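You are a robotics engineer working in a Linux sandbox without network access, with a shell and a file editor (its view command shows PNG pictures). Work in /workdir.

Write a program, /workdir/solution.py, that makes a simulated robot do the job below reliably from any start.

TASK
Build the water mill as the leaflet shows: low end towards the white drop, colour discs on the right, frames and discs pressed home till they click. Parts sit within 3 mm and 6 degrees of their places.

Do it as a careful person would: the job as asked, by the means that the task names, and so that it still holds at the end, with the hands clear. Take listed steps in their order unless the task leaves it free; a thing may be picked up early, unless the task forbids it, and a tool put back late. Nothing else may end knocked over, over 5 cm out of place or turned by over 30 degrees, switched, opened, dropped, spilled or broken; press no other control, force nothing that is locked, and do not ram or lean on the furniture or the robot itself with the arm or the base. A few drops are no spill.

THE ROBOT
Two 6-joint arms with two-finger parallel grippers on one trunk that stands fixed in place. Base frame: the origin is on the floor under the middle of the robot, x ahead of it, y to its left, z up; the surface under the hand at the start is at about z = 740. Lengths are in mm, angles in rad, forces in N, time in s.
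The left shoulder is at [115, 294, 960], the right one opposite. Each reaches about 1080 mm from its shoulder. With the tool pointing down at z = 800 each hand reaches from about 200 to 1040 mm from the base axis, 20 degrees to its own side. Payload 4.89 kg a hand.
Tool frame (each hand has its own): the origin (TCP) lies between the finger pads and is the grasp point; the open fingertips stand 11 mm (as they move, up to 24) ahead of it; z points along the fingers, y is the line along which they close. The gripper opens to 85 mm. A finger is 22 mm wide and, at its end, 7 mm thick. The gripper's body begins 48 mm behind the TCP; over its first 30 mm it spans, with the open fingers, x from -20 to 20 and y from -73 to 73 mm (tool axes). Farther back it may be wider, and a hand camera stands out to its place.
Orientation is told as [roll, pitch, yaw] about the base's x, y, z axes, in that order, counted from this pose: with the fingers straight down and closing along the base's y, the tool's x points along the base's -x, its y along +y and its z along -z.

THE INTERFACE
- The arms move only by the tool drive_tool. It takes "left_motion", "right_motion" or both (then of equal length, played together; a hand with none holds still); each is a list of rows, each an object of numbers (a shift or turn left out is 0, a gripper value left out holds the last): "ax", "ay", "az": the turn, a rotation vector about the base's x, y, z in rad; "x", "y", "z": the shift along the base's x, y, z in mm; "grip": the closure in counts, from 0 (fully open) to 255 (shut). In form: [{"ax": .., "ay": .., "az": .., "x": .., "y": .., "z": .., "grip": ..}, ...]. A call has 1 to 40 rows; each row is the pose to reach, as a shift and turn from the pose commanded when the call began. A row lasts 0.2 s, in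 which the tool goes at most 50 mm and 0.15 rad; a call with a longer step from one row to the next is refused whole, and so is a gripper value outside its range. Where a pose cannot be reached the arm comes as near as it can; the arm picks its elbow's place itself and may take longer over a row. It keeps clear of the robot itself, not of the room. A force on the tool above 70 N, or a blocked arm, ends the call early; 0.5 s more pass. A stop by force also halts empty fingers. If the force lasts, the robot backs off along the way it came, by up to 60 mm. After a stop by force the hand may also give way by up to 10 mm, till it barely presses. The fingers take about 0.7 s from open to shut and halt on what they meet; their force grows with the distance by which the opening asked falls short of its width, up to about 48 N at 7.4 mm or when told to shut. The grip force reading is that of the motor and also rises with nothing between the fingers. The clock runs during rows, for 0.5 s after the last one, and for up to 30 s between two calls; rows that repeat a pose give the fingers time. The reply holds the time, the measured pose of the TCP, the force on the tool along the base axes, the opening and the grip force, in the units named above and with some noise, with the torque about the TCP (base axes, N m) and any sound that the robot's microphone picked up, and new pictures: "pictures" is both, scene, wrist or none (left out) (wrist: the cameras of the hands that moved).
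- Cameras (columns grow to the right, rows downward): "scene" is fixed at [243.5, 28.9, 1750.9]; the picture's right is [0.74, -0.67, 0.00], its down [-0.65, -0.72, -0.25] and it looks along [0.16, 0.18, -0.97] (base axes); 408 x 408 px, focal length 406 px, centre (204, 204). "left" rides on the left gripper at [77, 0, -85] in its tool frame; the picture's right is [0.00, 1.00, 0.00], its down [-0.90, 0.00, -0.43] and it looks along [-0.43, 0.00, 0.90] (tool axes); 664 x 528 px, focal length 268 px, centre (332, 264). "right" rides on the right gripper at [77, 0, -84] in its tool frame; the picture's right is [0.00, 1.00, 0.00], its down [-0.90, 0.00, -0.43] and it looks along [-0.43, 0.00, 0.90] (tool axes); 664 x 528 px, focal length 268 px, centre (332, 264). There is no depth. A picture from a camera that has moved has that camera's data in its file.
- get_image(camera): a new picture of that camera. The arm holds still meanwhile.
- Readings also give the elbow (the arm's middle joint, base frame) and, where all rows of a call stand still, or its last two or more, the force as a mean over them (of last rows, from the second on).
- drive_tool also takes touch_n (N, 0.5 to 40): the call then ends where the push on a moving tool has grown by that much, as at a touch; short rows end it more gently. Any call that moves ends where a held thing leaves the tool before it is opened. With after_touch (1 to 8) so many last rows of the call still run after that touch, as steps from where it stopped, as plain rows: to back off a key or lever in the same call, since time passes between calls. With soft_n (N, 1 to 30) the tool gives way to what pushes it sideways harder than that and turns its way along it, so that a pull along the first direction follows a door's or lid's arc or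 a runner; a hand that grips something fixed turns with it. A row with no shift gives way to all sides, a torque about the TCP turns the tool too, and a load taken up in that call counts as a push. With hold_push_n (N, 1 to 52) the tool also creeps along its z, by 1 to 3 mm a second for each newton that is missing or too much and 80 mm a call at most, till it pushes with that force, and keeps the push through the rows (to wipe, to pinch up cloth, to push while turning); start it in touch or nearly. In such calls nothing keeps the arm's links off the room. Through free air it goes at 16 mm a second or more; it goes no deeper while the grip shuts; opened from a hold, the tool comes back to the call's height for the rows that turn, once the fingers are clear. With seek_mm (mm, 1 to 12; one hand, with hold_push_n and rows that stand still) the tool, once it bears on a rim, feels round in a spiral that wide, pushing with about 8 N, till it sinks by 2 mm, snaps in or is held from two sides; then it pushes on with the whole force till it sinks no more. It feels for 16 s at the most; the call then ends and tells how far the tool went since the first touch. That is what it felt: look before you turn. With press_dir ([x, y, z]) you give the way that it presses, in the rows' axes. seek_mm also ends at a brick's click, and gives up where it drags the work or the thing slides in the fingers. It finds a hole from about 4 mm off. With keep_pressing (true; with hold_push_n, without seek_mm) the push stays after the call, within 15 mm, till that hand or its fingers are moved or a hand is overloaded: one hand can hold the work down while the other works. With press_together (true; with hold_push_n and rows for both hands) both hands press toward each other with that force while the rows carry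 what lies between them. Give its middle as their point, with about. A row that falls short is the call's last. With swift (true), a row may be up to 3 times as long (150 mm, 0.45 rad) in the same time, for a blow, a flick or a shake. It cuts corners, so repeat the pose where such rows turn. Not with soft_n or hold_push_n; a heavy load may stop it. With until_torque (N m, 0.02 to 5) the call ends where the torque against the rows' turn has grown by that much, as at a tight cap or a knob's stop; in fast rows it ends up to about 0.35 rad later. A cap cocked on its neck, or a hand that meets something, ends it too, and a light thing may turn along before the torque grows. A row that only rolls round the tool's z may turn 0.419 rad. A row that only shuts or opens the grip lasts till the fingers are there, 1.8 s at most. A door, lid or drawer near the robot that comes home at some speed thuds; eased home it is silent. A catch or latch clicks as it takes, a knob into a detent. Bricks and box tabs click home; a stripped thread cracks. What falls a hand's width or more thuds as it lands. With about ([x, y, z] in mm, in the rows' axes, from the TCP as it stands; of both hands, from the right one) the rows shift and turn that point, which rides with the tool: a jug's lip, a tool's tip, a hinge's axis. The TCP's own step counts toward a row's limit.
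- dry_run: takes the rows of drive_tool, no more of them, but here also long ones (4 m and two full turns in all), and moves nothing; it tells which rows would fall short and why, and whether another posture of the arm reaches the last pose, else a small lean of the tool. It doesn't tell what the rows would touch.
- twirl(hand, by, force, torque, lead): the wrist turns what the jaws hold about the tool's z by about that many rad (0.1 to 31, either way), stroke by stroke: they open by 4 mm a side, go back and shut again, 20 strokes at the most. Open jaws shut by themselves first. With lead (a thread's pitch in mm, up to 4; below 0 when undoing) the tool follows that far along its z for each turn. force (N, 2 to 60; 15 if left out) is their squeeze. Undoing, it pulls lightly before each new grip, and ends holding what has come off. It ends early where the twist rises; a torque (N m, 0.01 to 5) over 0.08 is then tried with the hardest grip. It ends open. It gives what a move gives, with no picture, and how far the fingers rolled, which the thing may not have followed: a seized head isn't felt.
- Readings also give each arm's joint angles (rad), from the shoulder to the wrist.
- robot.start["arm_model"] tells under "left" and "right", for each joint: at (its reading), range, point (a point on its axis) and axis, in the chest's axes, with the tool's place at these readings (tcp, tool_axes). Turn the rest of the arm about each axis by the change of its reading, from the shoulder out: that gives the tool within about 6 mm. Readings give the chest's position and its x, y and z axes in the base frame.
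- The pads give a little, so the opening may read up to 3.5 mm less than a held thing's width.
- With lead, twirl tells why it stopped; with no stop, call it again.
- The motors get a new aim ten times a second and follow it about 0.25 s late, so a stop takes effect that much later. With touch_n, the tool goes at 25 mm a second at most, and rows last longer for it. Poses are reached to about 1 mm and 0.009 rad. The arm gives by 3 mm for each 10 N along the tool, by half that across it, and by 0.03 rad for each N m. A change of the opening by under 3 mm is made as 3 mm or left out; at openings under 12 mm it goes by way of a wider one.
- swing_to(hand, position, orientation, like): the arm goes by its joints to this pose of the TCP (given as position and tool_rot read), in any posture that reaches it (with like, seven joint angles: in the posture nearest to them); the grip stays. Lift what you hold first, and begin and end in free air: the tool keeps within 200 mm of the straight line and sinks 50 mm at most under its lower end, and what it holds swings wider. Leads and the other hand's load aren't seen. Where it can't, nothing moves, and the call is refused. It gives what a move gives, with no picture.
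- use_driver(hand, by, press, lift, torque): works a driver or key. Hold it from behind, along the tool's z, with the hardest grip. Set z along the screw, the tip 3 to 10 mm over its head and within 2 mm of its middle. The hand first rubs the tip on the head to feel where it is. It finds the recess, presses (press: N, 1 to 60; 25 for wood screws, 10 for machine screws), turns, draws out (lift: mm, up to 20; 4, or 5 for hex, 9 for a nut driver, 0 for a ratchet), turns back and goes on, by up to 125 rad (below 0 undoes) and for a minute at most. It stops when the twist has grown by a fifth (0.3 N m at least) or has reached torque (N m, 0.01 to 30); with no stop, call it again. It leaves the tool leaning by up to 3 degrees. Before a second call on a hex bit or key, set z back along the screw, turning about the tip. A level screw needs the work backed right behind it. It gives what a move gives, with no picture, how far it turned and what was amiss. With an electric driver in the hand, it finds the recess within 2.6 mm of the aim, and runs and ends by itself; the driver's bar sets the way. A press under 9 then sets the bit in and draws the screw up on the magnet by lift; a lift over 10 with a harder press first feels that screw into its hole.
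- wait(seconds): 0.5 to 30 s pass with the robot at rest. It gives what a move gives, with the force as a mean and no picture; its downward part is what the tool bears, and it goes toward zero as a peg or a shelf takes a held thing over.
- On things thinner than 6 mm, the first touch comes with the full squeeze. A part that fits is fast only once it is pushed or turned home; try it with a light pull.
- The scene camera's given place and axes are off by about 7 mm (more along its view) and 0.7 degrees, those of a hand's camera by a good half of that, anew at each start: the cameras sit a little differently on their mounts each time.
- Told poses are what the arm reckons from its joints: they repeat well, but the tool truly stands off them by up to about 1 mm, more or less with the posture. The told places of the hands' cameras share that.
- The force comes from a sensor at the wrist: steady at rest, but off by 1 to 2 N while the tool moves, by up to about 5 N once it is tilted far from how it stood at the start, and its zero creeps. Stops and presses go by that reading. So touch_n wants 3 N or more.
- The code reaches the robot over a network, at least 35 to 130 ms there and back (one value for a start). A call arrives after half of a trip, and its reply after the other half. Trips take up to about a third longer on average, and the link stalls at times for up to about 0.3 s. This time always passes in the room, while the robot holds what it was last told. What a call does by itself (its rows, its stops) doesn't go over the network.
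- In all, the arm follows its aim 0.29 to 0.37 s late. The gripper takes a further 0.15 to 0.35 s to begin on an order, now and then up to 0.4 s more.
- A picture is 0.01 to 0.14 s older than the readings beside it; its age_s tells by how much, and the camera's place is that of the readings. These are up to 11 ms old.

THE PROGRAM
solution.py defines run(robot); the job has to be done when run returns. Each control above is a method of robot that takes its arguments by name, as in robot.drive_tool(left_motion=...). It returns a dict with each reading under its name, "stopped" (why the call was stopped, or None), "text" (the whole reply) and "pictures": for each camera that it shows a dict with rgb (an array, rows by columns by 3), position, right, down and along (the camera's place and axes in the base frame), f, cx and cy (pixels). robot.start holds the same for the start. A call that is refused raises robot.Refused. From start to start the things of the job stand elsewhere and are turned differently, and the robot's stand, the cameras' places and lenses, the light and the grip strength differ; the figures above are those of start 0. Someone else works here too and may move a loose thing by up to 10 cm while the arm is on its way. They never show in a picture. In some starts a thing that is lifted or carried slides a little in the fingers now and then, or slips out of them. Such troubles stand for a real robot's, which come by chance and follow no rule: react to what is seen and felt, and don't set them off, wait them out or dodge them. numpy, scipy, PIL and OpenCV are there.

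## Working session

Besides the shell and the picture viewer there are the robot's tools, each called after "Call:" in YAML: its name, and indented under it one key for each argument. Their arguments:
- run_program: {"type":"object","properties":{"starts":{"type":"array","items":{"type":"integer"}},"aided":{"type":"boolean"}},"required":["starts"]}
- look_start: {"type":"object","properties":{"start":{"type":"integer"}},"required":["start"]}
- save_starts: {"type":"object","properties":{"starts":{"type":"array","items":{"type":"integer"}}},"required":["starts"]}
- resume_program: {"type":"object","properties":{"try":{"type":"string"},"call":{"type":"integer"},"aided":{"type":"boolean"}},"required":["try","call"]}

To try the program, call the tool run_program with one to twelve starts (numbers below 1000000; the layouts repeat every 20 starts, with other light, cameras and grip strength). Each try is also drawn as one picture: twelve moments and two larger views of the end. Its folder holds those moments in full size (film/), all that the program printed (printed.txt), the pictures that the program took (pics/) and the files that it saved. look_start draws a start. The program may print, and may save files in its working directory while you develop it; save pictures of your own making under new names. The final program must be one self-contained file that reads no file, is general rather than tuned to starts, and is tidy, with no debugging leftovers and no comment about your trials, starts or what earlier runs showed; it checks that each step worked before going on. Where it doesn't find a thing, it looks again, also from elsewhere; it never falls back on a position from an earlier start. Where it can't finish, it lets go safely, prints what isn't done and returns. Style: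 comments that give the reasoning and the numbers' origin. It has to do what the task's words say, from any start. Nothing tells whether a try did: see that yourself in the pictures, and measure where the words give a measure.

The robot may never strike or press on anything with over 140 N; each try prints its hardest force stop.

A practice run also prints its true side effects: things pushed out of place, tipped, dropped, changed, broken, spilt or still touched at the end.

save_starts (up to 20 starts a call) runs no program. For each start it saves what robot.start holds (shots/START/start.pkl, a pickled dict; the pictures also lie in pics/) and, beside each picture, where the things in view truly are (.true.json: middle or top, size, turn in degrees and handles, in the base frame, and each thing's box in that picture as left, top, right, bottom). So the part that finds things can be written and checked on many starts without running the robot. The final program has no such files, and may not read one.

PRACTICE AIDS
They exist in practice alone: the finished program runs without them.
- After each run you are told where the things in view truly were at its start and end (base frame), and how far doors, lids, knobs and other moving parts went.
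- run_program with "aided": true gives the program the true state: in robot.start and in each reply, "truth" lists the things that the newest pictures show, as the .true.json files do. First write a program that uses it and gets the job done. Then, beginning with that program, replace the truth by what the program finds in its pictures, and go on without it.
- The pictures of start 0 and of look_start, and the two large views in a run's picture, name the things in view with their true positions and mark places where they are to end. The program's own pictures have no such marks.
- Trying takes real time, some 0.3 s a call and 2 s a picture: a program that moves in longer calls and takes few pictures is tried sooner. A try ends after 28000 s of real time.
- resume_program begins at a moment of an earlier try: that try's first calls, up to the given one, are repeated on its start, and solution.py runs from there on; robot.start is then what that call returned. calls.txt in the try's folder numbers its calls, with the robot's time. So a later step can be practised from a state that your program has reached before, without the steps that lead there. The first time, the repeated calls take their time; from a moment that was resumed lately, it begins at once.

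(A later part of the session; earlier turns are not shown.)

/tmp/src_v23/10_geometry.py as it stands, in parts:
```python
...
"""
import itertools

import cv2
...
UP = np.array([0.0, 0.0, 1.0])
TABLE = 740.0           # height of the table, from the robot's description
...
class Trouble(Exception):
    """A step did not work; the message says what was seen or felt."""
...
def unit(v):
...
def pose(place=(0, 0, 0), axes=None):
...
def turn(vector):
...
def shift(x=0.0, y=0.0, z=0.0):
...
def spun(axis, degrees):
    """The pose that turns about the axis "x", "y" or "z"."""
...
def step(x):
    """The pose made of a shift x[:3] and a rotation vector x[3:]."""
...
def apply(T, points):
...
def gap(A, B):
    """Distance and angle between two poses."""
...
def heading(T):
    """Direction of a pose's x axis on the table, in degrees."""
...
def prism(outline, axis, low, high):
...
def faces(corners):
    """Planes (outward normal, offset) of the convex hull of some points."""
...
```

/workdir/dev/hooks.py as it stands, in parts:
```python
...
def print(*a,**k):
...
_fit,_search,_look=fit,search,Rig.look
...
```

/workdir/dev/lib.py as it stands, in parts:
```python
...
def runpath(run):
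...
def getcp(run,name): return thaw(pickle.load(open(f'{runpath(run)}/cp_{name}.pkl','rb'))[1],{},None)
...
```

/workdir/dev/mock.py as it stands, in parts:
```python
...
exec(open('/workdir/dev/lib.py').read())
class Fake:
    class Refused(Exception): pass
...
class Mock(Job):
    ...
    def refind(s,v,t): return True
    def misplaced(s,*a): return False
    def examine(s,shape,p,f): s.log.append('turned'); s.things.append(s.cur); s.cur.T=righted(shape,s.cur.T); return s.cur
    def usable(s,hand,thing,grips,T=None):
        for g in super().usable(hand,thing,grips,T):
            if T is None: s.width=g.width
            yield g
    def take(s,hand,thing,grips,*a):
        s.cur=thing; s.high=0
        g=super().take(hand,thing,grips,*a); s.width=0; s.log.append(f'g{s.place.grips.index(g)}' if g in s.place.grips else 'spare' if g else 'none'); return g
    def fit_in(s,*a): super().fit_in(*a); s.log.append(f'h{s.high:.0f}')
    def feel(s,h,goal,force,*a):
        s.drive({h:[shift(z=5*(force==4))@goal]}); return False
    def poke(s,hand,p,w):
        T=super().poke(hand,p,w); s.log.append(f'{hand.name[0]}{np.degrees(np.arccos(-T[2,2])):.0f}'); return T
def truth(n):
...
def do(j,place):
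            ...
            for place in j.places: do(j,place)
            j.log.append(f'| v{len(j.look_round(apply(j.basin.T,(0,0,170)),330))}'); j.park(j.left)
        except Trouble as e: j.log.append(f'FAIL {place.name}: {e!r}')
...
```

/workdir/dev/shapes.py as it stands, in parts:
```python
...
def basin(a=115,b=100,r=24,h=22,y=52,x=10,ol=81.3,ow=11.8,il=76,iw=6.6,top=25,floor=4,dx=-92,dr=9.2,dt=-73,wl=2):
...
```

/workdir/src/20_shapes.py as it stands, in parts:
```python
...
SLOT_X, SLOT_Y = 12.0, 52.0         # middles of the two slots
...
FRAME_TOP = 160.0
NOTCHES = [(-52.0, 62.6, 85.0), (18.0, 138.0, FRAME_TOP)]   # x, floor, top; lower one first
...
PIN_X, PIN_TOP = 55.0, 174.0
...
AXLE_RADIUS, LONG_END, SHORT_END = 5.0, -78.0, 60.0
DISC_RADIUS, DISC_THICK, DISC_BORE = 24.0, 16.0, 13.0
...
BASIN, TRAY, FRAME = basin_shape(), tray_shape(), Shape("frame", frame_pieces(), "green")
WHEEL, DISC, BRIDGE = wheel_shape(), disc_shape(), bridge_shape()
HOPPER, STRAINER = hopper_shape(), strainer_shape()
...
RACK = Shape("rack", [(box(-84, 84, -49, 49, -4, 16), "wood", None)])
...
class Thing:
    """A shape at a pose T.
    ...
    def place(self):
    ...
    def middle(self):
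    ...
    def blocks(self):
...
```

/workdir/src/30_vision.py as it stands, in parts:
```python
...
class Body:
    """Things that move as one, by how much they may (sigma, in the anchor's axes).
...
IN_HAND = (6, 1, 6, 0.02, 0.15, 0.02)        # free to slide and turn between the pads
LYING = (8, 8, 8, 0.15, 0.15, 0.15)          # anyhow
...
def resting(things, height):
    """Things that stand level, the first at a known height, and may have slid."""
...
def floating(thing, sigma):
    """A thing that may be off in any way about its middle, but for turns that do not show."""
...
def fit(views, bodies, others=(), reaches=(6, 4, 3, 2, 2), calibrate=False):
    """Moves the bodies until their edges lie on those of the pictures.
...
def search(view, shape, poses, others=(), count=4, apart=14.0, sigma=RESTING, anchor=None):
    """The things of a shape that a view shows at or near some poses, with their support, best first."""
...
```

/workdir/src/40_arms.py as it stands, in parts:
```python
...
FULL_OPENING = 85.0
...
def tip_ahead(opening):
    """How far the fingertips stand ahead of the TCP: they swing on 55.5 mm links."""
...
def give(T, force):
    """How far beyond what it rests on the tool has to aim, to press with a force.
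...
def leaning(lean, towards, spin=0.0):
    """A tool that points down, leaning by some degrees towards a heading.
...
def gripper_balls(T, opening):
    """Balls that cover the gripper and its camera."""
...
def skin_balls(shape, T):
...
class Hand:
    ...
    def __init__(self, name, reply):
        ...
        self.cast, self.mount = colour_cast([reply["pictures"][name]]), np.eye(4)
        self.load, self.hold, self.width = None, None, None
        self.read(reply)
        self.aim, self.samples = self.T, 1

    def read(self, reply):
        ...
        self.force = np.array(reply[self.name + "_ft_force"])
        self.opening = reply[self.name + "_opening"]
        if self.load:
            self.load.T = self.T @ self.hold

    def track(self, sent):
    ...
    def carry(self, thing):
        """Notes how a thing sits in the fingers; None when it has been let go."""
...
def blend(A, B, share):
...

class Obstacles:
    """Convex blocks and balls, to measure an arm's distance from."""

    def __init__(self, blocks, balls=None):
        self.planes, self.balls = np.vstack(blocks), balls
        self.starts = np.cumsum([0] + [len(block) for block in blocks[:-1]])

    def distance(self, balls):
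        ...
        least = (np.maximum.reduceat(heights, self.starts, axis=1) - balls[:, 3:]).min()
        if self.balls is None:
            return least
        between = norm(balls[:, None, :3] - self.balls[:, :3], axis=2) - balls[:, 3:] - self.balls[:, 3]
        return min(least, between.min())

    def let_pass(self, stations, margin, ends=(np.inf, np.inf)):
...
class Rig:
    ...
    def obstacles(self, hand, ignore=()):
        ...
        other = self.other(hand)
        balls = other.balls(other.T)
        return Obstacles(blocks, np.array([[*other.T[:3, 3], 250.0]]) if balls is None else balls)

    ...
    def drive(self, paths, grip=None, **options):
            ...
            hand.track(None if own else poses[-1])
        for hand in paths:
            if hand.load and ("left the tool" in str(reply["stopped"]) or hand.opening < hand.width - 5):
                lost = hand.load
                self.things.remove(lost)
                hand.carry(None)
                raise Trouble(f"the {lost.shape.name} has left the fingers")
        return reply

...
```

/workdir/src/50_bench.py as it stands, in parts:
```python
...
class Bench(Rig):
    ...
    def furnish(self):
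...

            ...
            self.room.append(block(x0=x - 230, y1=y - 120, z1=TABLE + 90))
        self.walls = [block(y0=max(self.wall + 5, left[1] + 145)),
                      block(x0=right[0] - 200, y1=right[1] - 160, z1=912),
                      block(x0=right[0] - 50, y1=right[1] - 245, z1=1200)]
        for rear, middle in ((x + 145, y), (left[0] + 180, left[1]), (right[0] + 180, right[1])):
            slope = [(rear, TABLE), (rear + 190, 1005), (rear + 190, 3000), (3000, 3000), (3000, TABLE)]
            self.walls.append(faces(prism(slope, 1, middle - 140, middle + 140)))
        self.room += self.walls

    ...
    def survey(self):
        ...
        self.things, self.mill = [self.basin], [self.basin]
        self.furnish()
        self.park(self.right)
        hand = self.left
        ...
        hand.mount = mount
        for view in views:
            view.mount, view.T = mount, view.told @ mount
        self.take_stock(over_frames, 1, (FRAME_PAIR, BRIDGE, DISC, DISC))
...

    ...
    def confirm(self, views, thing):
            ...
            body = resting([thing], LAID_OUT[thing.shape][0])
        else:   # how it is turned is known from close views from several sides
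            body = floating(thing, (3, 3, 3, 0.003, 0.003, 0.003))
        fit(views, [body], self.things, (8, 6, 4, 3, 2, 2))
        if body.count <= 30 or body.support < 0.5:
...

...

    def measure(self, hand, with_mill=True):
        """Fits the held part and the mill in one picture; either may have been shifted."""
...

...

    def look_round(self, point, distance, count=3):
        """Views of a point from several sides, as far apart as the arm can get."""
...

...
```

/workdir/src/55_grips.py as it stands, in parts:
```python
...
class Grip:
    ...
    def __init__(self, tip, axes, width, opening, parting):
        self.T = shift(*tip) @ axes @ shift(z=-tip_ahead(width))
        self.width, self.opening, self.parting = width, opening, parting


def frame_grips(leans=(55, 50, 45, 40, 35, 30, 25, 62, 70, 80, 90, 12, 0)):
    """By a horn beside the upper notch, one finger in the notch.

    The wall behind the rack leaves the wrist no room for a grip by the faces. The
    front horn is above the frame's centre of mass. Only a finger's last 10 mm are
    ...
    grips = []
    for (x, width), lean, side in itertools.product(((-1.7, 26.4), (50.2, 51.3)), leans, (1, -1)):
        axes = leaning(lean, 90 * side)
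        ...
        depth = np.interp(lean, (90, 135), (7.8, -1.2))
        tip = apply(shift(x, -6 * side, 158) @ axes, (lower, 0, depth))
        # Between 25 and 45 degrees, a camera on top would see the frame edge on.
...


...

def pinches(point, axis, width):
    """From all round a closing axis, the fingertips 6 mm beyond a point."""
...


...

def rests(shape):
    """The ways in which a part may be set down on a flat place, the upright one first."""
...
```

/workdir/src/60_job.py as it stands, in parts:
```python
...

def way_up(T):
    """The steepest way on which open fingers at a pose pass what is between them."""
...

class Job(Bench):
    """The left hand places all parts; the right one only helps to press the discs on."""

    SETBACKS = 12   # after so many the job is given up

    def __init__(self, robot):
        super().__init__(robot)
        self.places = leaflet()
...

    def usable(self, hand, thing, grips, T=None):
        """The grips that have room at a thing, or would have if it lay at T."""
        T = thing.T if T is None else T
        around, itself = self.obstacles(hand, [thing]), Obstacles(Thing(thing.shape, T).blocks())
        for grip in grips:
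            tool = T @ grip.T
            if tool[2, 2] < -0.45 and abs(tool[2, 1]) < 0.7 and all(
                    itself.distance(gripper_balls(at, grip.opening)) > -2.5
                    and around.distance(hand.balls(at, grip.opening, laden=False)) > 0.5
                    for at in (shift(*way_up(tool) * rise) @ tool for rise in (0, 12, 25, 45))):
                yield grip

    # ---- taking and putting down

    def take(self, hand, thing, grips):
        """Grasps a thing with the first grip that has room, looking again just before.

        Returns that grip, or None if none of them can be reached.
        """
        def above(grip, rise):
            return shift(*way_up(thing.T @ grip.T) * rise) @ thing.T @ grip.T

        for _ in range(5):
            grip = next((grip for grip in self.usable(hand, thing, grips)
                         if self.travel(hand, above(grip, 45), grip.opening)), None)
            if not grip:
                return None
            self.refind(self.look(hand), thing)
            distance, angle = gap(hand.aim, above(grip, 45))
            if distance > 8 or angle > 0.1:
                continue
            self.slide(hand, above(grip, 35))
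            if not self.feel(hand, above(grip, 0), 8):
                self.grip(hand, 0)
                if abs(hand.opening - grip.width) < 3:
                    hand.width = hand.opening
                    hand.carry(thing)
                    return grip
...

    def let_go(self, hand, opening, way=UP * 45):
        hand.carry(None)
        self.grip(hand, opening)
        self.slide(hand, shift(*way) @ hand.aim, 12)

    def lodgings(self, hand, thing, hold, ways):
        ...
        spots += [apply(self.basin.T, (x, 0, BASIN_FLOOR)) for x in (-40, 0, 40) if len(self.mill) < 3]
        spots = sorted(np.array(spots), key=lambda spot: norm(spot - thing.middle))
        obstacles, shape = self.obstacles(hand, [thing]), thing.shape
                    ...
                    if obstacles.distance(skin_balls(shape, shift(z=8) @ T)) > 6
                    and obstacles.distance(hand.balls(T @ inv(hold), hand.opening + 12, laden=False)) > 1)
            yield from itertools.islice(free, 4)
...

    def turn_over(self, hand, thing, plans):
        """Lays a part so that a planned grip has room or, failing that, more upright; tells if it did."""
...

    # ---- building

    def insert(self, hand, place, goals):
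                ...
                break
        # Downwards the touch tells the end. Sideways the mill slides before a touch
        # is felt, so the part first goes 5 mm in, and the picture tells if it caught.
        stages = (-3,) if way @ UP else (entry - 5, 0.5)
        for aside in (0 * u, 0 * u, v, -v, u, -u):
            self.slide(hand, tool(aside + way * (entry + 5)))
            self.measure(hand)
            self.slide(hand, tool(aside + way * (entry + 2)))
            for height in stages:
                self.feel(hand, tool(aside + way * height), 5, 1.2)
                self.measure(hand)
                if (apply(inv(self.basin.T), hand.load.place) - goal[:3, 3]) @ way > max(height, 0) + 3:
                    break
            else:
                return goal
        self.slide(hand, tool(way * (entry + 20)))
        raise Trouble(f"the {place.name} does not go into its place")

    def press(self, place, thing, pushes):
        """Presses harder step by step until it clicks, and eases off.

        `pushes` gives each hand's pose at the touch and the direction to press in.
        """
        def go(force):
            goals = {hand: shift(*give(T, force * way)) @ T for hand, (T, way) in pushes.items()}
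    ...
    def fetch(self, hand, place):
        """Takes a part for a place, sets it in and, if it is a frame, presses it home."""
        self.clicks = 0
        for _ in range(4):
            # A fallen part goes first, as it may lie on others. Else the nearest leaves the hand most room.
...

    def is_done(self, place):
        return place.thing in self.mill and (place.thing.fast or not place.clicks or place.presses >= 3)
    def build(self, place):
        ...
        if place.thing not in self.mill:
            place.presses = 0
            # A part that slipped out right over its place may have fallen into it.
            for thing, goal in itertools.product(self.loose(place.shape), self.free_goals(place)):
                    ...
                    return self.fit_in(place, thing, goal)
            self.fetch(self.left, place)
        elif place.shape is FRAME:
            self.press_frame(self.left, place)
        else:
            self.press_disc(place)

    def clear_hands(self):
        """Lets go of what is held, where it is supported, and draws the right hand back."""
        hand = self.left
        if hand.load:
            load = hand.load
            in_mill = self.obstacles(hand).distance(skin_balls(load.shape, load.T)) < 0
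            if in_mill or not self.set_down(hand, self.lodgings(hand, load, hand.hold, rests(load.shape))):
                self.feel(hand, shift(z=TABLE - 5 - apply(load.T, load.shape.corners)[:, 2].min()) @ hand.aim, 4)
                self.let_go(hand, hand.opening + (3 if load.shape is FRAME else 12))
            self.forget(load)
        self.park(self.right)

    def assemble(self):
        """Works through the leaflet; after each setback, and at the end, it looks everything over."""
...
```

View /workdir/m.png

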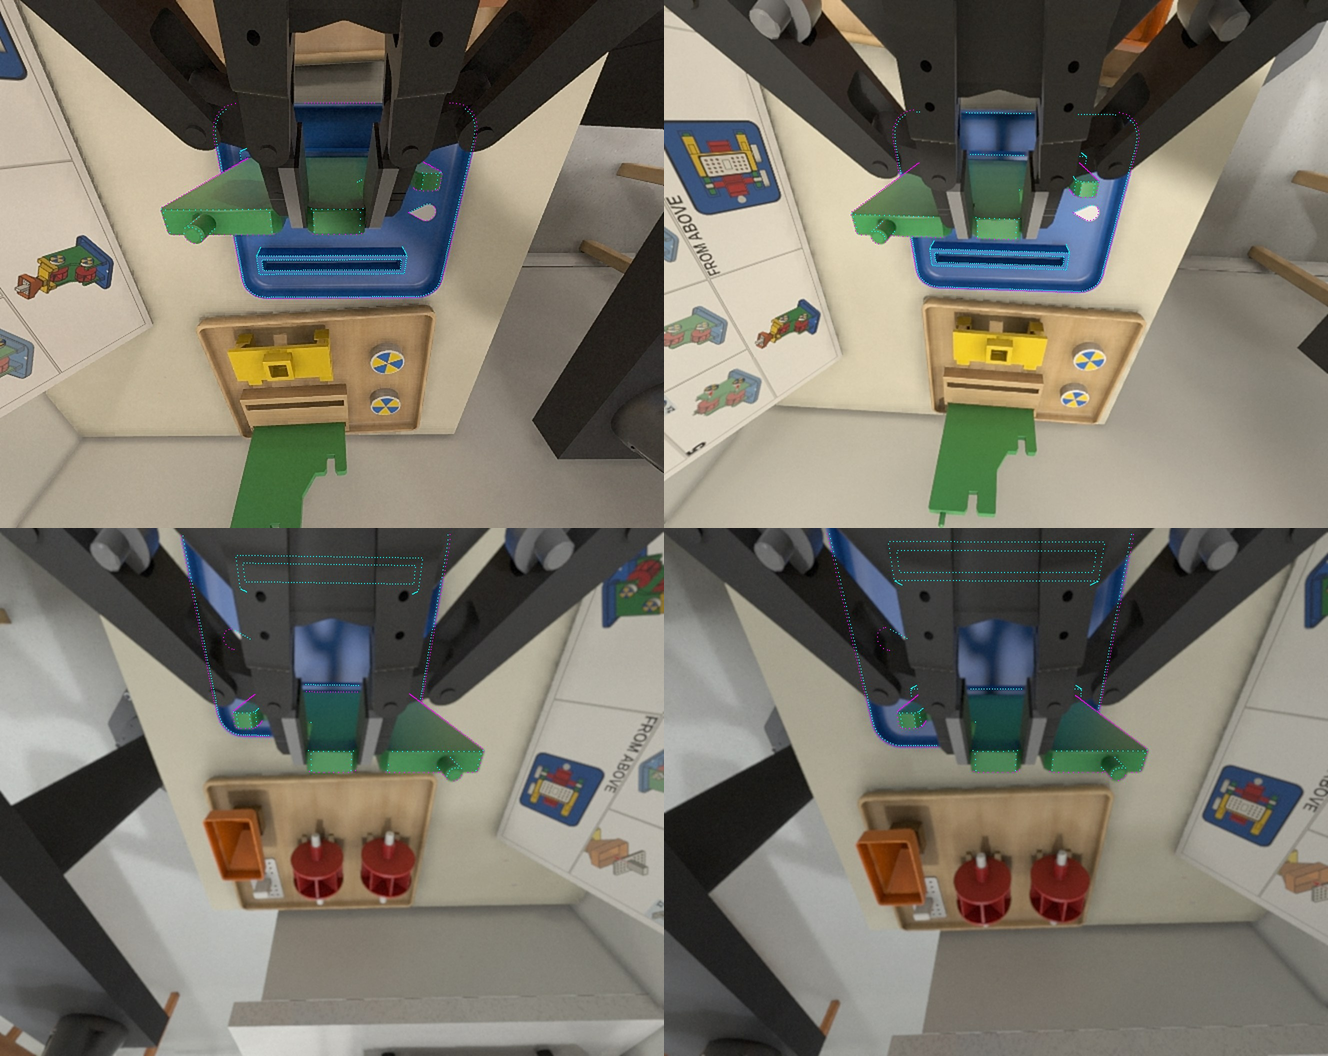

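```bash
cd /workdir && rm -rf /tmp/src_v27 && cp -r src /tmp/src_v27 && python3 - <<'EOF'
import re
def sub(path,old,new,count=1):
    s=open(path).read(); assert s.count(old)>=1,(path,old[:60]); open(path,'w').write(s.replace(old,new,count))
def between(path,start,end,new):
    s=open(path).read(); a=s.index(start); b=s.index(end,a); open(path,'w').write(s[:a]+new+s[b:])
A='src/40_arms.py'; B='src/50_bench.py'; G='src/55_grips.py'; J='src/60_job.py'
# ---- arms
sub(A,'''        self.opening = reply[self.name + "_opening"]
        if self.load:
            self.load.T = self.T @ self.hold
''','''        self.opening = reply[self.name + "_opening"]
''')
sub(A,'''        for hand in paths:
            if hand.load and ("left the tool" in str(reply["stopped"]) or hand.opening < hand.width - 5):
                lost = hand.load
                self.things.remove(lost)
                hand.carry(None)
                raise Trouble(f"the {lost.shape.name} has left the fingers")
''','''        for hand in (hand for hand in paths if hand.load):
            load = hand.load
            load.T = hand.T @ hand.hold
            if "left the tool" in str(reply["stopped"]) or hand.opening < hand.width - 5:
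                self.things.remove(load)
                hand.carry(None)
                raise Trouble(f"the {load.shape.name} has left the fingers")
''')
sub(A,'''        balls = other.balls(other.T)
''','''        balls = other.balls(other.T, laden=False)
''')
sub(A,'''class Obstacles:
''','''def room_between(a, b):
    """The least distance between two sets of balls."""
    return (norm(a[:, None, :3] - b[:, :3], axis=2) - a[:, 3:] - b[:, 3]).min()


class Obstacles:
''')
sub(A,'''        if self.balls is None:
            return least
        between = norm(balls[:, None, :3] - self.balls[:, :3], axis=2) - balls[:, 3:] - self.balls[:, 3]
        return min(least, between.min())
''','''        return least if self.balls is None else min(least, room_between(balls, self.balls))
''')
# ---- bench
sub(B,'''        for rear, middle in ((x + 145, y), (left[0] + 180, left[1]), (right[0] + 180, right[1])):
            slope = [(rear, TABLE), (rear + 190, 1005), (rear + 190, 3000), (3000, 3000), (3000, TABLE)]
            self.walls.append(faces(prism(slope, 1, middle - 140, middle + 140)))
''','''        for foot, y0, y1 in ((x + 145, -140, 140), (left[0] + 180, 140, 320), (right[0] + 180, -330, -140)):
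            slope = [(foot, TABLE), (foot + 190, 1005), (foot + 190, 3000), (3000, 3000), (3000, TABLE)]
            self.walls.append(faces(prism(slope, 1, y + y0, y + y1)))
''')
sub(B,'''        self.walls = [block(y0=max(self.wall + 5, left[1] + 145)),
''','''        self.walls = [block(y0=max(self.wall + 5, left[1] + 145)), block(x0=x + 370),
''')
sub(B,'''        else:   # how it is turned is known from close views from several sides
            body = floating(thing, (3, 3, 3, 0.003, 0.003, 0.003))
''','''        else:   # its turn, and its distance from a single camera, are better known from several close views
            slack = (3, 3, 3 if len(views) > 1 else 0.05, 0.003, 0.003, 0.003)
            body = Body([thing], pose(thing.middle, views[0].T[:3, :3]), slack)
''')
between(B,'    def measure(self','    def look_round(','''    def fit_mill(self, views, bodies=()):
        """Fits the mill, along with some bodies; tells whether it is still about where it was."""
        parts = [t for t in self.mill if all(t not in body.things for body in bodies)]
        before, mill = [t.T for t in parts], resting(parts, TABLE)
        fit(views, [*bodies, mill], self.things, (8, 6, 4, 3, 2, 2))
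        # Where little of it shows, the two edges of its rim can be mixed up, which makes 2.5 mm.
        if mill.count < 150 or mill.support < 0.4:
            for thing, T in zip(parts, before):
                thing.T = T
        return mill.count < 50 or mill.support > 0.3

    def measure(self, hand, with_mill=True):
        """Fits the held part and the mill in one picture; either may have been shifted."""
        view, load = self.look(hand), hand.load
        others = [t for t in self.things if t is not load]
        for second_try in (False, True):
            before, held, moved = load.T, Body([load], hand.T, IN_HAND), False
            if with_mill:
                moved = not self.fit_mill([view], [held])
            else:
                fit([view], [held], others, (8, 6, 4, 3, 2, 2))
            slid = held.count > 30 and held.support < (0.4 if second_try else 0.6)
            if slid or held.count <= 30:
                load.T = before
            if not (slid or moved) or second_try:
                break
            if slid:
                slides = itertools.product(range(-21, 22, 3), range(-21, 22, 3), np.radians(range(-45, 46, 5)))
                poses = np.array([hand.T @ step(np.array([x, 0, z, 0, a, 0])) @ hand.hold for x, z, a in slides])
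                for support, found in search(view, load.shape, poses, others, 6, 6, IN_HAND, hand.T)[:1]:
                    load.T = found.T if support > held.support else load.T
            if moved:
                self.find_mill(view)
        hand.carry(load)
        if slid or moved:
            raise Trouble(f"the {load.shape.name if slid else 'mill'} is not where it was")

    def misplaced(self, views, thing, slack):
        """Whether the views show a part of the mill more than `slack` mm or 5 degrees off its place."""
        goal = inv(self.basin.T) @ thing.T
        part = floating(thing, (4, 4, 4, 0.04, 0.04, 0.04))
        there = self.fit_mill(views, [part])
        seen, thing.T = Thing(thing.shape, thing.T), self.basin.T @ goal
        if not there:
            raise Trouble("the mill is not where it was")
        off = norm(seen.middle - thing.middle) > slack or gap(seen.T, thing.T)[1] > np.radians(5)
        return part.count > 30 and (off or part.support < 0.35)

''')
between(B,'''        for view in views:
            before, mill = [t.T for t in self.mill], resting(self.mill, TABLE)''','''        self.furnish()
        # The frames go first''','''        if not self.fit_mill(views) and not any(self.find_mill(view) and self.fit_mill(views) for view in views):
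            raise Trouble("the mill is not to be seen")
''')
# ---- grips
sub(G,'''        self.width, self.opening, self.parting = width, opening, parting

''','''        self.width, self.opening, self.parting = width, opening, parting

    @functools.cached_property
    def balls(self):
        return gripper_balls(self.T, self.opening)

''')
sub('src/10_geometry.py','import itertools\n','import functools\nimport itertools\n')
sub(G,'def frame_grips(leans=(55, 50, 45, 40, 35, 30, 25, 62, 70, 80, 90, 12, 0)):','''HORNS = ((-1.7, FRAME_TOP, 26.4), (50.2, FRAME_TOP, 51.3), (-67.2, NOTCHES[0][2], 17.3))   # x, top, width


def frame_grips(leans=(55, 50, 45, 40, 35, 30, 25, 62, 70, 80, 90, 12, 0), horns=HORNS[:2]):''')
sub(G,'for (x, width), lean, side in itertools.product(((-1.7, 26.4), (50.2, 51.3)), leans, (1, -1)):','for (x, top, width), lean, side in itertools.product(horns, leans, (1, -1)):')
sub(G,'shift(x, -6 * side, 158)','shift(x, -6 * side, top - 2)')
between(G,'def pinches(','def rests(','''def pinches(point, closing, width):
    """From all round a closing direction (a turn of y), the fingertips 6 mm beyond a point."""
    return [Grip(apply(shift(*point) @ axes, (0, 0, 6)), axes, width, width + 16, width + 14)
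            for angle in range(0, 360, 15) for spin in (0, 180)
            for axes in [closing @ spun("y", angle) @ spun("z", spin)]]


@functools.cache
def spare_grips(shape):
    """Grips that cannot put a part into the mill, but can lift it or hold it for the other hand."""
    x, y, z, both = spun("z", 90), np.eye(4), spun("x", 90), (1, -1)
    spots = {FRAME: [((a, 0, b), y, 12) for a, b in ((57, 70), (0, 18), (57, 18), (-57, 18), (57, 120))],
             WHEEL: [((0, -62, 0), x, 10)] + [((0, s * 35, 0), x, 16) for s in both],       # axle, hubs
             DISC: [(apply(T, (16, 0, 8)), T @ z, DISC_THICK) for a in range(0, 360, 45) for T in [spun("z", a)]],
             BRIDGE: [((a, s * SLOT_Y, 9), y, 20) for s in both for a in (-25, 35)]         # rails
             + [((-20, s * b, 38.5), x, 54) for s in both for b in (0, 50)]                 # deck
             + [((-15, s * 54, 20.75), z, 41.5) for s in both],                             # sides
             HOPPER: [((0, 0, 8), x, 20), ((0, 0, 8), y, 20)] + [((0, s * 38, 62), x, 56) for s in both],
             STRAINER: [((0, 0, 27), y, 14), ((0, 0, 27), x, 26)] + [((0, b, 2), x, 49) for b in (-36, 0, 36)]}
    grips = [grip for spot in spots[shape] for grip in pinches(*spot)]
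    if shape is FRAME:
        grips += frame_grips((105, 120, 135)) + frame_grips((90, 70, 105, 120, 135), HORNS[2:])
        # Last of all by the pin, which the fingers can get at from all round.
        grips += [Grip(apply(shift(PIN_X, 0, FRAME_TOP + 12.5) @ axes, (0, 0, 6)), axes, 7.6, 22, 20)
                  for lean in (90, 70) for towards in range(0, 360, 15) for spin in (0, 180)
                  for axes in [leaning(lean, towards, spin)]]
    elif shape is DISC:
        grips += disc_grips((0, 30)) + disc_grips((45, 55, 30, 0), shift(z=DISC_THICK) @ spun("x", 180))
    itself = Obstacles(shape.blocks)
    return [grip for grip in grips if itself.distance(grip.balls) > -2.5]


''')
# ---- job
between(J,'def way_up(','class Job','''def way_out(T):
    """The way on which open fingers at a pose pass what is between them: steeply up if they point down."""
    return unit(UP - T[2, 1] * T[:3, 1]) if T[2, 2] < -0.45 else -T[:3, 2]


''')
s=open(J).read().replace('way_up(','way_out('); open(J,'w').write(s)
sub(J,'''    """The left hand places all parts; the right one only helps to press the discs on."""''','''    """The left hand places all parts; the right one helps to press the discs on, and to change grips."""''')
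between(J,'    def usable(','    # ---- taking','''    def usable(self, hand, thing, grips, T=None):
        """The grips that have room at a thing, or would have if it lay at T."""
        T = thing.T if T is None else T
        around, itself = self.obstacles(hand, [thing]), Obstacles(Thing(thing.shape, T).blocks())
        for grip in grips:
            tool = T @ grip.T
            # What lies on something is taken from above, and squeezed from its sides.
            if (thing is self.other(hand).load or tool[2, 2] < -0.45 and abs(tool[2, 1]) < 0.72) and all(
                    itself.distance(gripper_balls(at, grip.opening)) > -2.5
                    and around.distance(hand.balls(at, grip.opening, laden=False)) > 0.5
                    for at in (shift(*way_out(tool) * rise) @ tool for rise in (0, 12, 25, 45))):
                yield grip

    def meetings(self, giver, grips):
        """Poses of a held part, each with a grip for the other hand that has room; the handiest first."""
        taker, thing, held = self.other(giver), giver.load, inv(giver.hold)
        fingers = gripper_balls(held, giver.opening + 14)
        grips = [grip for grip in grips if room_between(grip.balls, fingers) > self.HANDS_APART]
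        # It is handiest if each tool points from its own shoulder down towards the part.
        turns = Rotation.random(1500, random_state=0).as_matrix()
        tools = np.array([held[:3, 2]] + [grip.T[:3, 2] for grip in grips]) @ turns.transpose(0, 2, 1)
        ease = tools[:, 1:] @ (0.3, 0.6 * taker.side, -0.74) + tools[:, :1] @ (0.3, 0.6 * giver.side, -0.74)
        ease -= np.linspace(0, 0.4, len(grips))     # the grips are listed by how well they hold
        around = Obstacles(self.obstacles(giver).blocks)
        for k, (x, y, z) in itertools.product(np.argsort(-ease, axis=None)[:400], self.MEETING_PLACES):
            grip = grips[k % len(grips)]
            T = pose(self.basin.place + (x, y, z), turns[k // len(grips)]) @ shift(*-thing.shape.middle)
            tool, arm = T @ grip.T, giver.balls(T @ held, laden=False)
            ways = (taker.balls(shift(*way_out(tool) * back) @ tool, grip.opening) for back in (0, 20, 45))
            if min(around.distance(arm), around.distance(skin_balls(thing.shape, T))) > 25 and all(
                    around.distance(balls) > self.MARGIN and room_between(balls, arm) > self.HANDS_APART
                    for balls in ways):
                yield T, grip

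''')
sub(A,'''        self.planes, self.balls = np.vstack(blocks), balls
''','''        self.blocks, self.planes, self.balls = blocks, np.vstack(blocks), balls
''')
sub(J,'''    SETBACKS = 12   # after so many the job is given up
''','''    SETBACKS = 12       # after so many the job is given up
    HANDS_APART = 6.0   # at a hand-over; the two arms' told places differ by up to 2 mm
    MEETING_PLACES = ((0, -130, 220), (0, -130, 320), (-70, -200, 280), (70, -200, 280))    # from the basin
''')
sub(J,'''            self.refind(self.look(hand), thing)
''','''            if hand is self.left:   # the right camera's mount is not known so well
                self.refind(self.look(hand), thing)
''')
sub(J,'''            if not self.feel(hand, above(grip, 0), 8):
''','''            if not self.feel(hand, above(grip, 0), 8) and gap(hand.T, above(grip, 0))[0] < 3:
''')
between(J,'    def turn_over(','    # ---- building','''    def pass_on(self, giver, grips):
        """Hands the load to the other hand, which takes it by one of some grips; gives that grip."""
        taker, thing = self.other(giver), giver.load
        for T, grip in itertools.islice(self.meetings(giver, grips), 12):
            if not self.travel(giver, T @ inv(giver.hold)):
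                continue
            if giver is self.left:
                self.measure(giver, with_mill=False)
            else:
                fit(self.look_round(thing.middle, 240, 2), [floating(thing, LYING)], self.things, (10, 8, 6, 4, 3, 2))
                giver.carry(thing)
            if self.take(taker, thing, [grip]):
                self.let_go(giver, giver.parting, -45 * giver.T[:3, 2])
                self.park(giver)
                return grip
            self.park(taker)
        raise Trouble(f"the hands cannot meet at the {thing.shape.name}")

    def pick_up(self, thing, place, plans):
        """Gets a part into the left hand by a planned grip, if need be by way of the right hand."""
        def apart(grip, others):
            return any(room_between(grip.balls, other.balls) > self.HANDS_APART for other in others)

        hand = self.left
        grip = self.take(hand, thing, plans)
        if grip:
            self.lift(hand)
            return grip
        # The right hand grasps blind, so its fingers have to open wide.
        spare = spare_grips(thing.shape)
        helps = [grip for grip in spare if grip.opening > grip.width + 15 and apart(grip, plans)]
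        if not self.take(hand, thing, [g for g in self.usable(hand, thing, place.grips + spare) if apart(g, helps)]):
            return None
        self.lift(hand)
        self.pass_on(hand, helps)
        return self.pass_on(self.right, plans)

''')
sub(J,'''                    hand.width = hand.opening
''','''                    hand.width, hand.parting = hand.opening, grip.parting
''')
sub(A,'''        self.load, self.hold, self.width = None, None, None
''','''        self.load, self.hold, self.width, self.parting = None, None, None, None
''')
sub(J,'''    def let_go(self, hand, opening, way=UP * 45):
        hand.carry(None)
        self.grip(hand, opening)
''','''    def let_go(self, hand, way):
        hand.carry(None)
        self.grip(hand, hand.parting)
''')
sub(J,'self.let_go(hand, hand.opening + (3 if hand.load.shape is FRAME else 12), way_out(tool) * 45)','self.let_go(hand, 45 * way_out(tool))')
sub(J,'self.let_go(giver, giver.parting, -45','self.let_go(giver, -45')
sub(J,'hand.balls(T @ inv(hold), hand.opening + 12, laden=False)','hand.balls(T @ inv(hold), hand.parting, laden=False)')
sub(J,'''        spots = sorted(np.array(spots)''','''        spots += [apply(t.T, (0, 0, 16)) for t in self.things if t.shape is RACK]   # between its slots
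        spots = sorted(np.array(spots)''')
between(J,'        # Downwards the touch tells the end.','    def press(self','''        # Downwards the touch tells the end. Sideways the mill slides before a touch
        # is felt, so the part first goes 5 mm in, and the picture tells if it caught.
        stages = (-3,) if way @ UP else (entry - 5, 0.5)
        try:
            # The parts find their way in from about 1 mm off.
            for a, b in ((0, 0), (0, 0), (0, 1), (0, -1), (1, 0), (-1, 0), (0, 2), (0, -2)):
                aside = 1.3 * (a * u + b * v)
                self.slide(hand, tool(aside + way * (entry + 5)))
                self.measure(hand)
                self.slide(hand, tool(aside + way * (entry + 2)))
                for height in stages:
                    self.feel(hand, tool(aside + way * height), 5, 1.2)
                    self.measure(hand)
                    if (apply(inv(self.basin.T), hand.load.place) - goal[:3, 3]) @ way > max(height, 0) + 3:
                        break
                else:
                    return goal
            raise Trouble(f"the {place.name} does not go into its place")
        except Trouble:
            self.slide(hand, shift(*self.basin.T[:3, :3] @ way * (entry + 20)) @ hand.aim, 12)
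            raise

''')
between(J,'    def press(self','    def is_done(','''    def press(self, place, pushes):
        """Presses harder step by step until it clicks, and eases off.

        `pushes` gives each hand's pose at the touch and the direction to press in.
        """
        def go(force):
            goals = {hand: shift(*give(T, force * way)) @ T for hand, (T, way) in pushes.items()}
            self.drive({hand: [blend(hand.aim, T, min(k / 5, 1)) for k in range(1, 8)] for hand, T in goals.items()})

        place.presses += 1
        try:
            for force in (12, 22, 32, 42, 52):      # push fits take up to 45 N
                if not self.clicks:
                    go(force)
            go(0)
            self.drive({hand: [shift(*-back * way) @ T for back in (7, 15, 15)] for hand, (T, way) in pushes.items()})
        finally:
            place.thing.fast = self.clicks > 0

    def poke(self, hand, point, way, turns):
        """Brings the shut fingertips 15 mm before a point, turned in one of some ways.

        Gives their pose at the touch, where their foremost edge is on the point.
        """
        obstacles = self.obstacles(hand)
        for axes in turns:
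            edges = apply(axes, [(x, 0, tip_ahead(0)) for x in (-11, 11)])
            T = shift(*point - edges[edges @ way > (edges @ way).max() - 1].mean(0)) @ axes
            before = shift(*-15 * way) @ T
            if obstacles.distance(hand.balls(before, 0)) > 6 and self.travel(hand, before, 0):
                return T
        raise Trouble(f"the {hand.name} hand finds no way to press")

    def press_frame(self, place):
        """Presses on the front horn, over the slot's middle; held, it would slide and wedge a finger."""
        hand, towards = self.left, 90 + (heading(self.basin.T) + 90) % 180 - 90
        T = self.poke(hand, apply(place.thing.T, (0, 0, FRAME_TOP)), -UP,
                      [leaning(lean, towards, spin) for lean in (0, 20, -20, 40) for spin in (180, 0)])
        if not self.feel(hand, shift(z=-3) @ T, 5, 1.5):
            self.slide(hand, shift(z=15) @ T)
            raise Trouble(f"the {place.name} is not felt")
        self.press(place, {hand: (hand.aim, -UP)})
        # The hand that brings the next frame hides the basin, so this is the time to measure it.
        self.grip(hand, FULL_OPENING)
        if not self.fit_mill([self.look(hand)]):
            raise Trouble("the mill is not where it was")

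    def press_disc(self, place):
        """The mill is light, so one hand presses the disc and the other the axle's far end."""
        x, _, z = place.goals[0][:3, 3]
        along = self.basin.T[:3, 1]
        ends = [((x, LONG_END + DISC_BORE - DISC_THICK - 1, z), along), ((x, SHORT_END, z), -along)]
        pushes = {}
        for hand, (point, way) in zip((self.left, self.right), sorted(ends, key=lambda end: end[1][1])):
            towards = np.degrees(np.arctan2(way[1], way[0]))
            turns = [pose(axes=turn(np.radians(roll) * hand.side * way)) @ leaning(lean, towards, spin)
                     for roll in (0, -25, 25, -45) for lean in (40, 32, 50, 25, 60) for spin in (0, 180)]
            pushes[hand] = self.poke(hand, apply(self.basin.T, point), way, turns), way
        self.drive({hand: [blend(hand.aim, T, min(k / 5, 1)) for k in range(1, 7)] for hand, (T, _) in pushes.items()})
        self.press(place, pushes)
        self.park(self.right)

    def fit_in(self, place, thing, goal):
        place.thing, thing.T = thing, self.basin.T @ goal
        self.mill.append(thing)

    def fetch(self, place):
        """Takes a part for a place and sets it in."""
        hand = self.left
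        # A fallen part goes first, as it may lie on others. Else the nearest leaves the hand most room.
        parts = sorted(self.loose(place.shape), key=lambda t: (t.level, norm(t.middle[:2])))
        for thing in parts:
            plans = self.plan(hand, place, thing)
            grip = self.pick_up(thing, place, plans)
            if grip:
                break
        else:
            raise Trouble(f"the {place.name} " + ("lies out of reach" if parts else "is not to be seen"))
        self.clicks = 0
        self.fit_in(place, thing, self.insert(hand, place, plans[grip]))
        self.let_go(hand, self.basin.T[:3, :3] @ place.exit)
        # The task allows 3 mm; a frame or a disc is yet to be pressed.
        slack = 6 if place.clicks else 2.6
        view = self.look(hand)
        if self.misplaced([view], thing, slack):
            if self.misplaced([view] + self.look_round(thing.middle, 260, 2), thing, slack):
                self.forget(thing)
                raise Trouble(f"the {place.name} does not sit right")

''')
sub(J,'''            self.fetch(self.left, place)
        elif place.shape is FRAME:
            self.press_frame(self.left, place)
''','''            self.fetch(place)
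        elif place.shape is FRAME:
            self.press_frame(place)
''')
sub(J,'''            place.presses = 0
            # A part''','''            place.presses = self.clicks = 0
            # A part''')
between(J,'    def clear_hands(','    def assemble(','''    def clear_hands(self):
        """Sets down what is held, and draws the right hand back."""
        for hand in (self.left, self.right):
            load = hand.load
            if load:
                if not self.set_down(hand, self.lodgings(hand, load, hand.hold, rests(load.shape))):
                    self.feel(hand, shift(z=TABLE - 5 - apply(load.T, load.shape.corners)[:, 2].min()) @ hand.aim, 4)
                    self.let_go(hand, 45 * way_out(hand.T))
                self.forget(load)
        self.park(self.right)

''')
sub(J,'''        self.clicks = 0
        self.fit_in(place, thing, self.insert''','''        self.fit_in(place, thing, self.insert''')
EOF
grep -n "roll" /tmp/src_v27/60_job.py | head -4
cat > dev/regrip.py <<'EOF'
# offline: can the planner deal with the state at some checkpoints?  args run_start[:cp]
import sys; args=sys.argv[1:]
exec(open('/workdir/dev/mock.py').read().split("if __name__")[0])
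def mockify(j):
    j.__class__=Mock; j.log=[]; j.width=0; j.rowcount=0; j.high=0; j.robot=Fake(None); j.furnish()
    for h in (j.left,j.right): h.parting=None
    return j
if __name__=='__main__':
  for a in args:
    run,_,cp=a.partition(':'); cp=cp or sorted(glob.glob(runpath(run)+'/cp_*'))[-1][-7:-4]
    j=mockify(getcp(run,cp)); place=next(p for p in j.places if not j.is_done(p)); t0=time.time()
    try: do(j,place)
    except Trouble as e: j.log.append(f'FAIL {e}')
    print(a,' '.join(j.log),j.rowcount,f'{time.time()-t0:.0f}s',flush=True)
EOF
python3 - <<'EOF'
p='/workdir/dev/mock.py'; s=open(p).read()
s=s.replace("    def misplaced(s,*a): return False\n","    def misplaced(s,*a): return False\n    def fit_mill(s,*a): return True\n    def look_round(s,p,d,c=3):\n        v=super().look_round(p,d,c); s.log.append(f'v{len(v)}'); return []\n")
s=s.replace("s.log.append(f'g{s.place.grips.index(g)}' if g in s.place.grips else 'spare' if g else 'none')","s.log.append(('R' if hand is s.right else '')+(f'g{s.place.grips.index(g)}' if g in s.place.grips else f'spare(w{g.width})' if g else 'none'))")
s=s.replace("s.drive({h:[shift(z=5*(force==4))@goal]}); return False","s.drive({h:[shift(z=5*(force==4))@goal]}); return a==(1.5,)")
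s=s.replace("def poke(s,hand,p,w):\n        T=super().poke(hand,p,w)","def poke(s,hand,p,w,t):\n        s.clicks=0; T=super().poke(hand,p,w,t)")
s=s.replace("j.log.append(f'| v{len(j.look_round(apply(j.basin.T,(0,0,170)),330))}'); j.park","j.log.append('|'); j.look_round(apply(j.basin.T,(0,0,170)),330); j.park")
s=s.replace("class Fake:","_fit=fit\ndef fit(views,*a,**k): return _fit(views,*a,**k) if views else None\nclass Fake:")
open(p,'w').write(s)
EOF
python3 dev/regrip.py 27_20 27_25 27_27 27_29; python3 dev/mock.py 0 1 17
```

```text
204:        for roll, lean, spin in itertools.product((0, 25, -25, 45), (40, 32, 50, 25, 60), (0, 180)):
205:            axes = pose(axes=turn(np.radians(-roll) * way * np.sign(way[1]))) @ leaning(lean, towards, spin)
247:            self.forget(thing)      # it may have settled or rolled
27_20 | none g28 Rspare(w12) v2 g0 h312 l0 263 2s
27_25 | none none FAIL the second frame lies out of reach 0 0s
27_27 | none spare(w26.4) Rspare(w12) v2 g6 h249 l0 271 2s
27_29 | none g92 Rspare(w12) v2 g2 h191 l0 267 1s
0 | g0 h75 l0|g0 h75 l0|g0 h183|g0 h203|g0 h163 l40 r40|g0 h218 l40 r40|g0 h202|g0 h244|g0 h298|v3 888 6s
1 | g20 h116 l0|g12 h97 l0|g0 h183|g1 h189|g5 h52 l32 r40|g2 h138 l40 r40|g0 h432|g0 h244|g0 h298|v3 965 8s
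17 | g0 h75 l0|g0 h75 l0|g0 h183|g0 h203|none spare(w48.0) Rspare(w16.0) v2 g8 h260 l40 r32|g4 h218 l40 r40|g0 h217|g0 h244|g0 h298|v3 1039 7s
```

```bash
cd /workdir && cat > /tmp/a.py <<'EOF'
import sys; sys.argv=['x']
exec(open('/workdir/dev/regrip.py').read().split("if __name__=='__main__':\n  for")[0])
run='27_25'; j=mockify(getcp(run,sorted(glob.glob(runpath(run)+'/cp_*'))[-1][-7:-4])); h=j.left; t=j.loose(FRAME)[0]
print(apply(t.T,(55,0,170)), j.trays[1].place, j.wall)
for g in spare_grips(FRAME):
    tool=t.T@g.T
    if g.width<8 and tool[2,2]<-0.45 and tool[1,2]>0.2: print(tool[:3,2].round(2),round(tool[2,1],2),[why(j,h,shift(*way_out(tool)*r)@tool,g.opening,[t]) for r in (0,45)])
EOF
python3 /tmp/a.py
```

```text
[743.29067839 530.37767082 768.40751255] [540.57162851 413.68575204 741.59789651] 566.9207502675913
[-0.16  0.21 -0.97] 0.26 ['-66:w1-room1', '-59:w1-room1']
[-0.16  0.21 -0.97] -0.26 ['-66:w1-room1', '-59:w1-room1']
[-0.31  0.4  -0.86] 0.5 ['-98:w3-room6', '-115:w3-room6']
[-0.31  0.4  -0.86] -0.5 ['-98:w3-room6', '-115:w3-room6']
[-0.44  0.56 -0.71] 0.71 ['-133:w2-room6', '-121:w3-room6']
[-0.44  0.56 -0.71] -0.71 ['-133:w2-room6', '-121:w3-room6']
[-0.54  0.68 -0.5 ] 0.87 ['-120:w3-room6', '-122:w3-room6']
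[-0.54  0.68 -0.5 ] -0.87 ['-120:w3-room6', '-122:w3-room6']
[-0.68  0.31 -0.66] 0.71 ['-87:w3-room2', 'IK']
[-0.68  0.31 -0.66] -0.71 ['-87:w3-room2', 'IK']
[-0.77  0.43 -0.47] 0.87 ['IK', 'IK']
[-0.77  0.43 -0.47] -0.87 ['IK', 'IK']
```

```bash
cd /workdir && cat dev/x7.py; python3 dev/build.py dev/x7.py runs/027_start27/cp_100.pkl
```

```text
Job.inspect=lambda s:True
Job.SETBACKS=2
def run(robot):
    j=begin(robot); j.places=j.places[:2]
    whole(j)
resume after call 100
```

Call:
resume_program:
  try: "027_start27"
  call: 100

```text
start 27: the program ran to its end; ended at 263 s after 66 calls; force stops 0; side effects: none; picture: runs/028_start27/film.png
truly, at the start (base frame, mm): mill basin middle [491.0, 226.0, 753.0], turned -88.0 degrees; paddle wheel middle [538.0, -74.0, 787.0], turned 89.0 degrees; paddle wheel middle [438.0, -67.0, 787.0], turned 89.0 degrees; yellow bridge middle [528.0, 423.0, 773.0], turned -1.0 degrees; orange hopper middle [347.0, 12.0, 784.0], turned -94.0 degrees; hopper strainer middle [339.0, -118.0, 763.0], turned -91.0 degrees; side frame middle [532.0, 578.0, 836.0], turned -91.0 degrees; colour disc middle [390.0, 544.0, 753.0], turned -66.0 degrees; side frame middle [531.0, 521.0, 836.0], turned -91.0 degrees; colour disc middle [388.0, 444.0, 753.0], turned -41.0 degrees; frame tray middle [484.0, 487.0, 752.0], turned -91.0 degrees; wheel tray middle [447.0, -60.0, 753.0], turned -94.0 degrees; water mill leaflet middle [822.0, 122.0, 873.0], turned -90.0 degrees
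truly, at the end (base frame, mm): mill basin middle [495.0, 227.0, 753.0], turned -87.0 degrees; paddle wheel middle [538.0, -74.0, 787.0], turned 89.0 degrees; paddle wheel middle [438.0, -67.0, 787.0], turned 89.0 degrees; yellow bridge middle [526.0, 407.0, 773.0], turned -1.0 degrees; orange hopper middle [347.0, 12.0, 784.0], turned -94.0 degrees; hopper strainer middle [339.0, -118.0, 763.0], turned -91.0 degrees; side frame middle [504.0, 279.0, 835.0], turned -87.0 degrees; side frame middle [509.0, 175.0, 835.0], turned -87.0 degrees; colour disc middle [379.0, 442.0, 753.0], turned -37.0 degrees; mini oven door middle [527.0, -511.0, 1053.0], turned to -0.0 degrees (shut 0.0, open 88.0); frame tray middle [483.0, 491.0, 752.0], turned -92.0 degrees
truly, parts that move: mini oven door turns from 0 (shut) to 88 (open) degrees: -0 at the start, -0 to -0 on the way, -0 at the end
#166 The mill is built.
```

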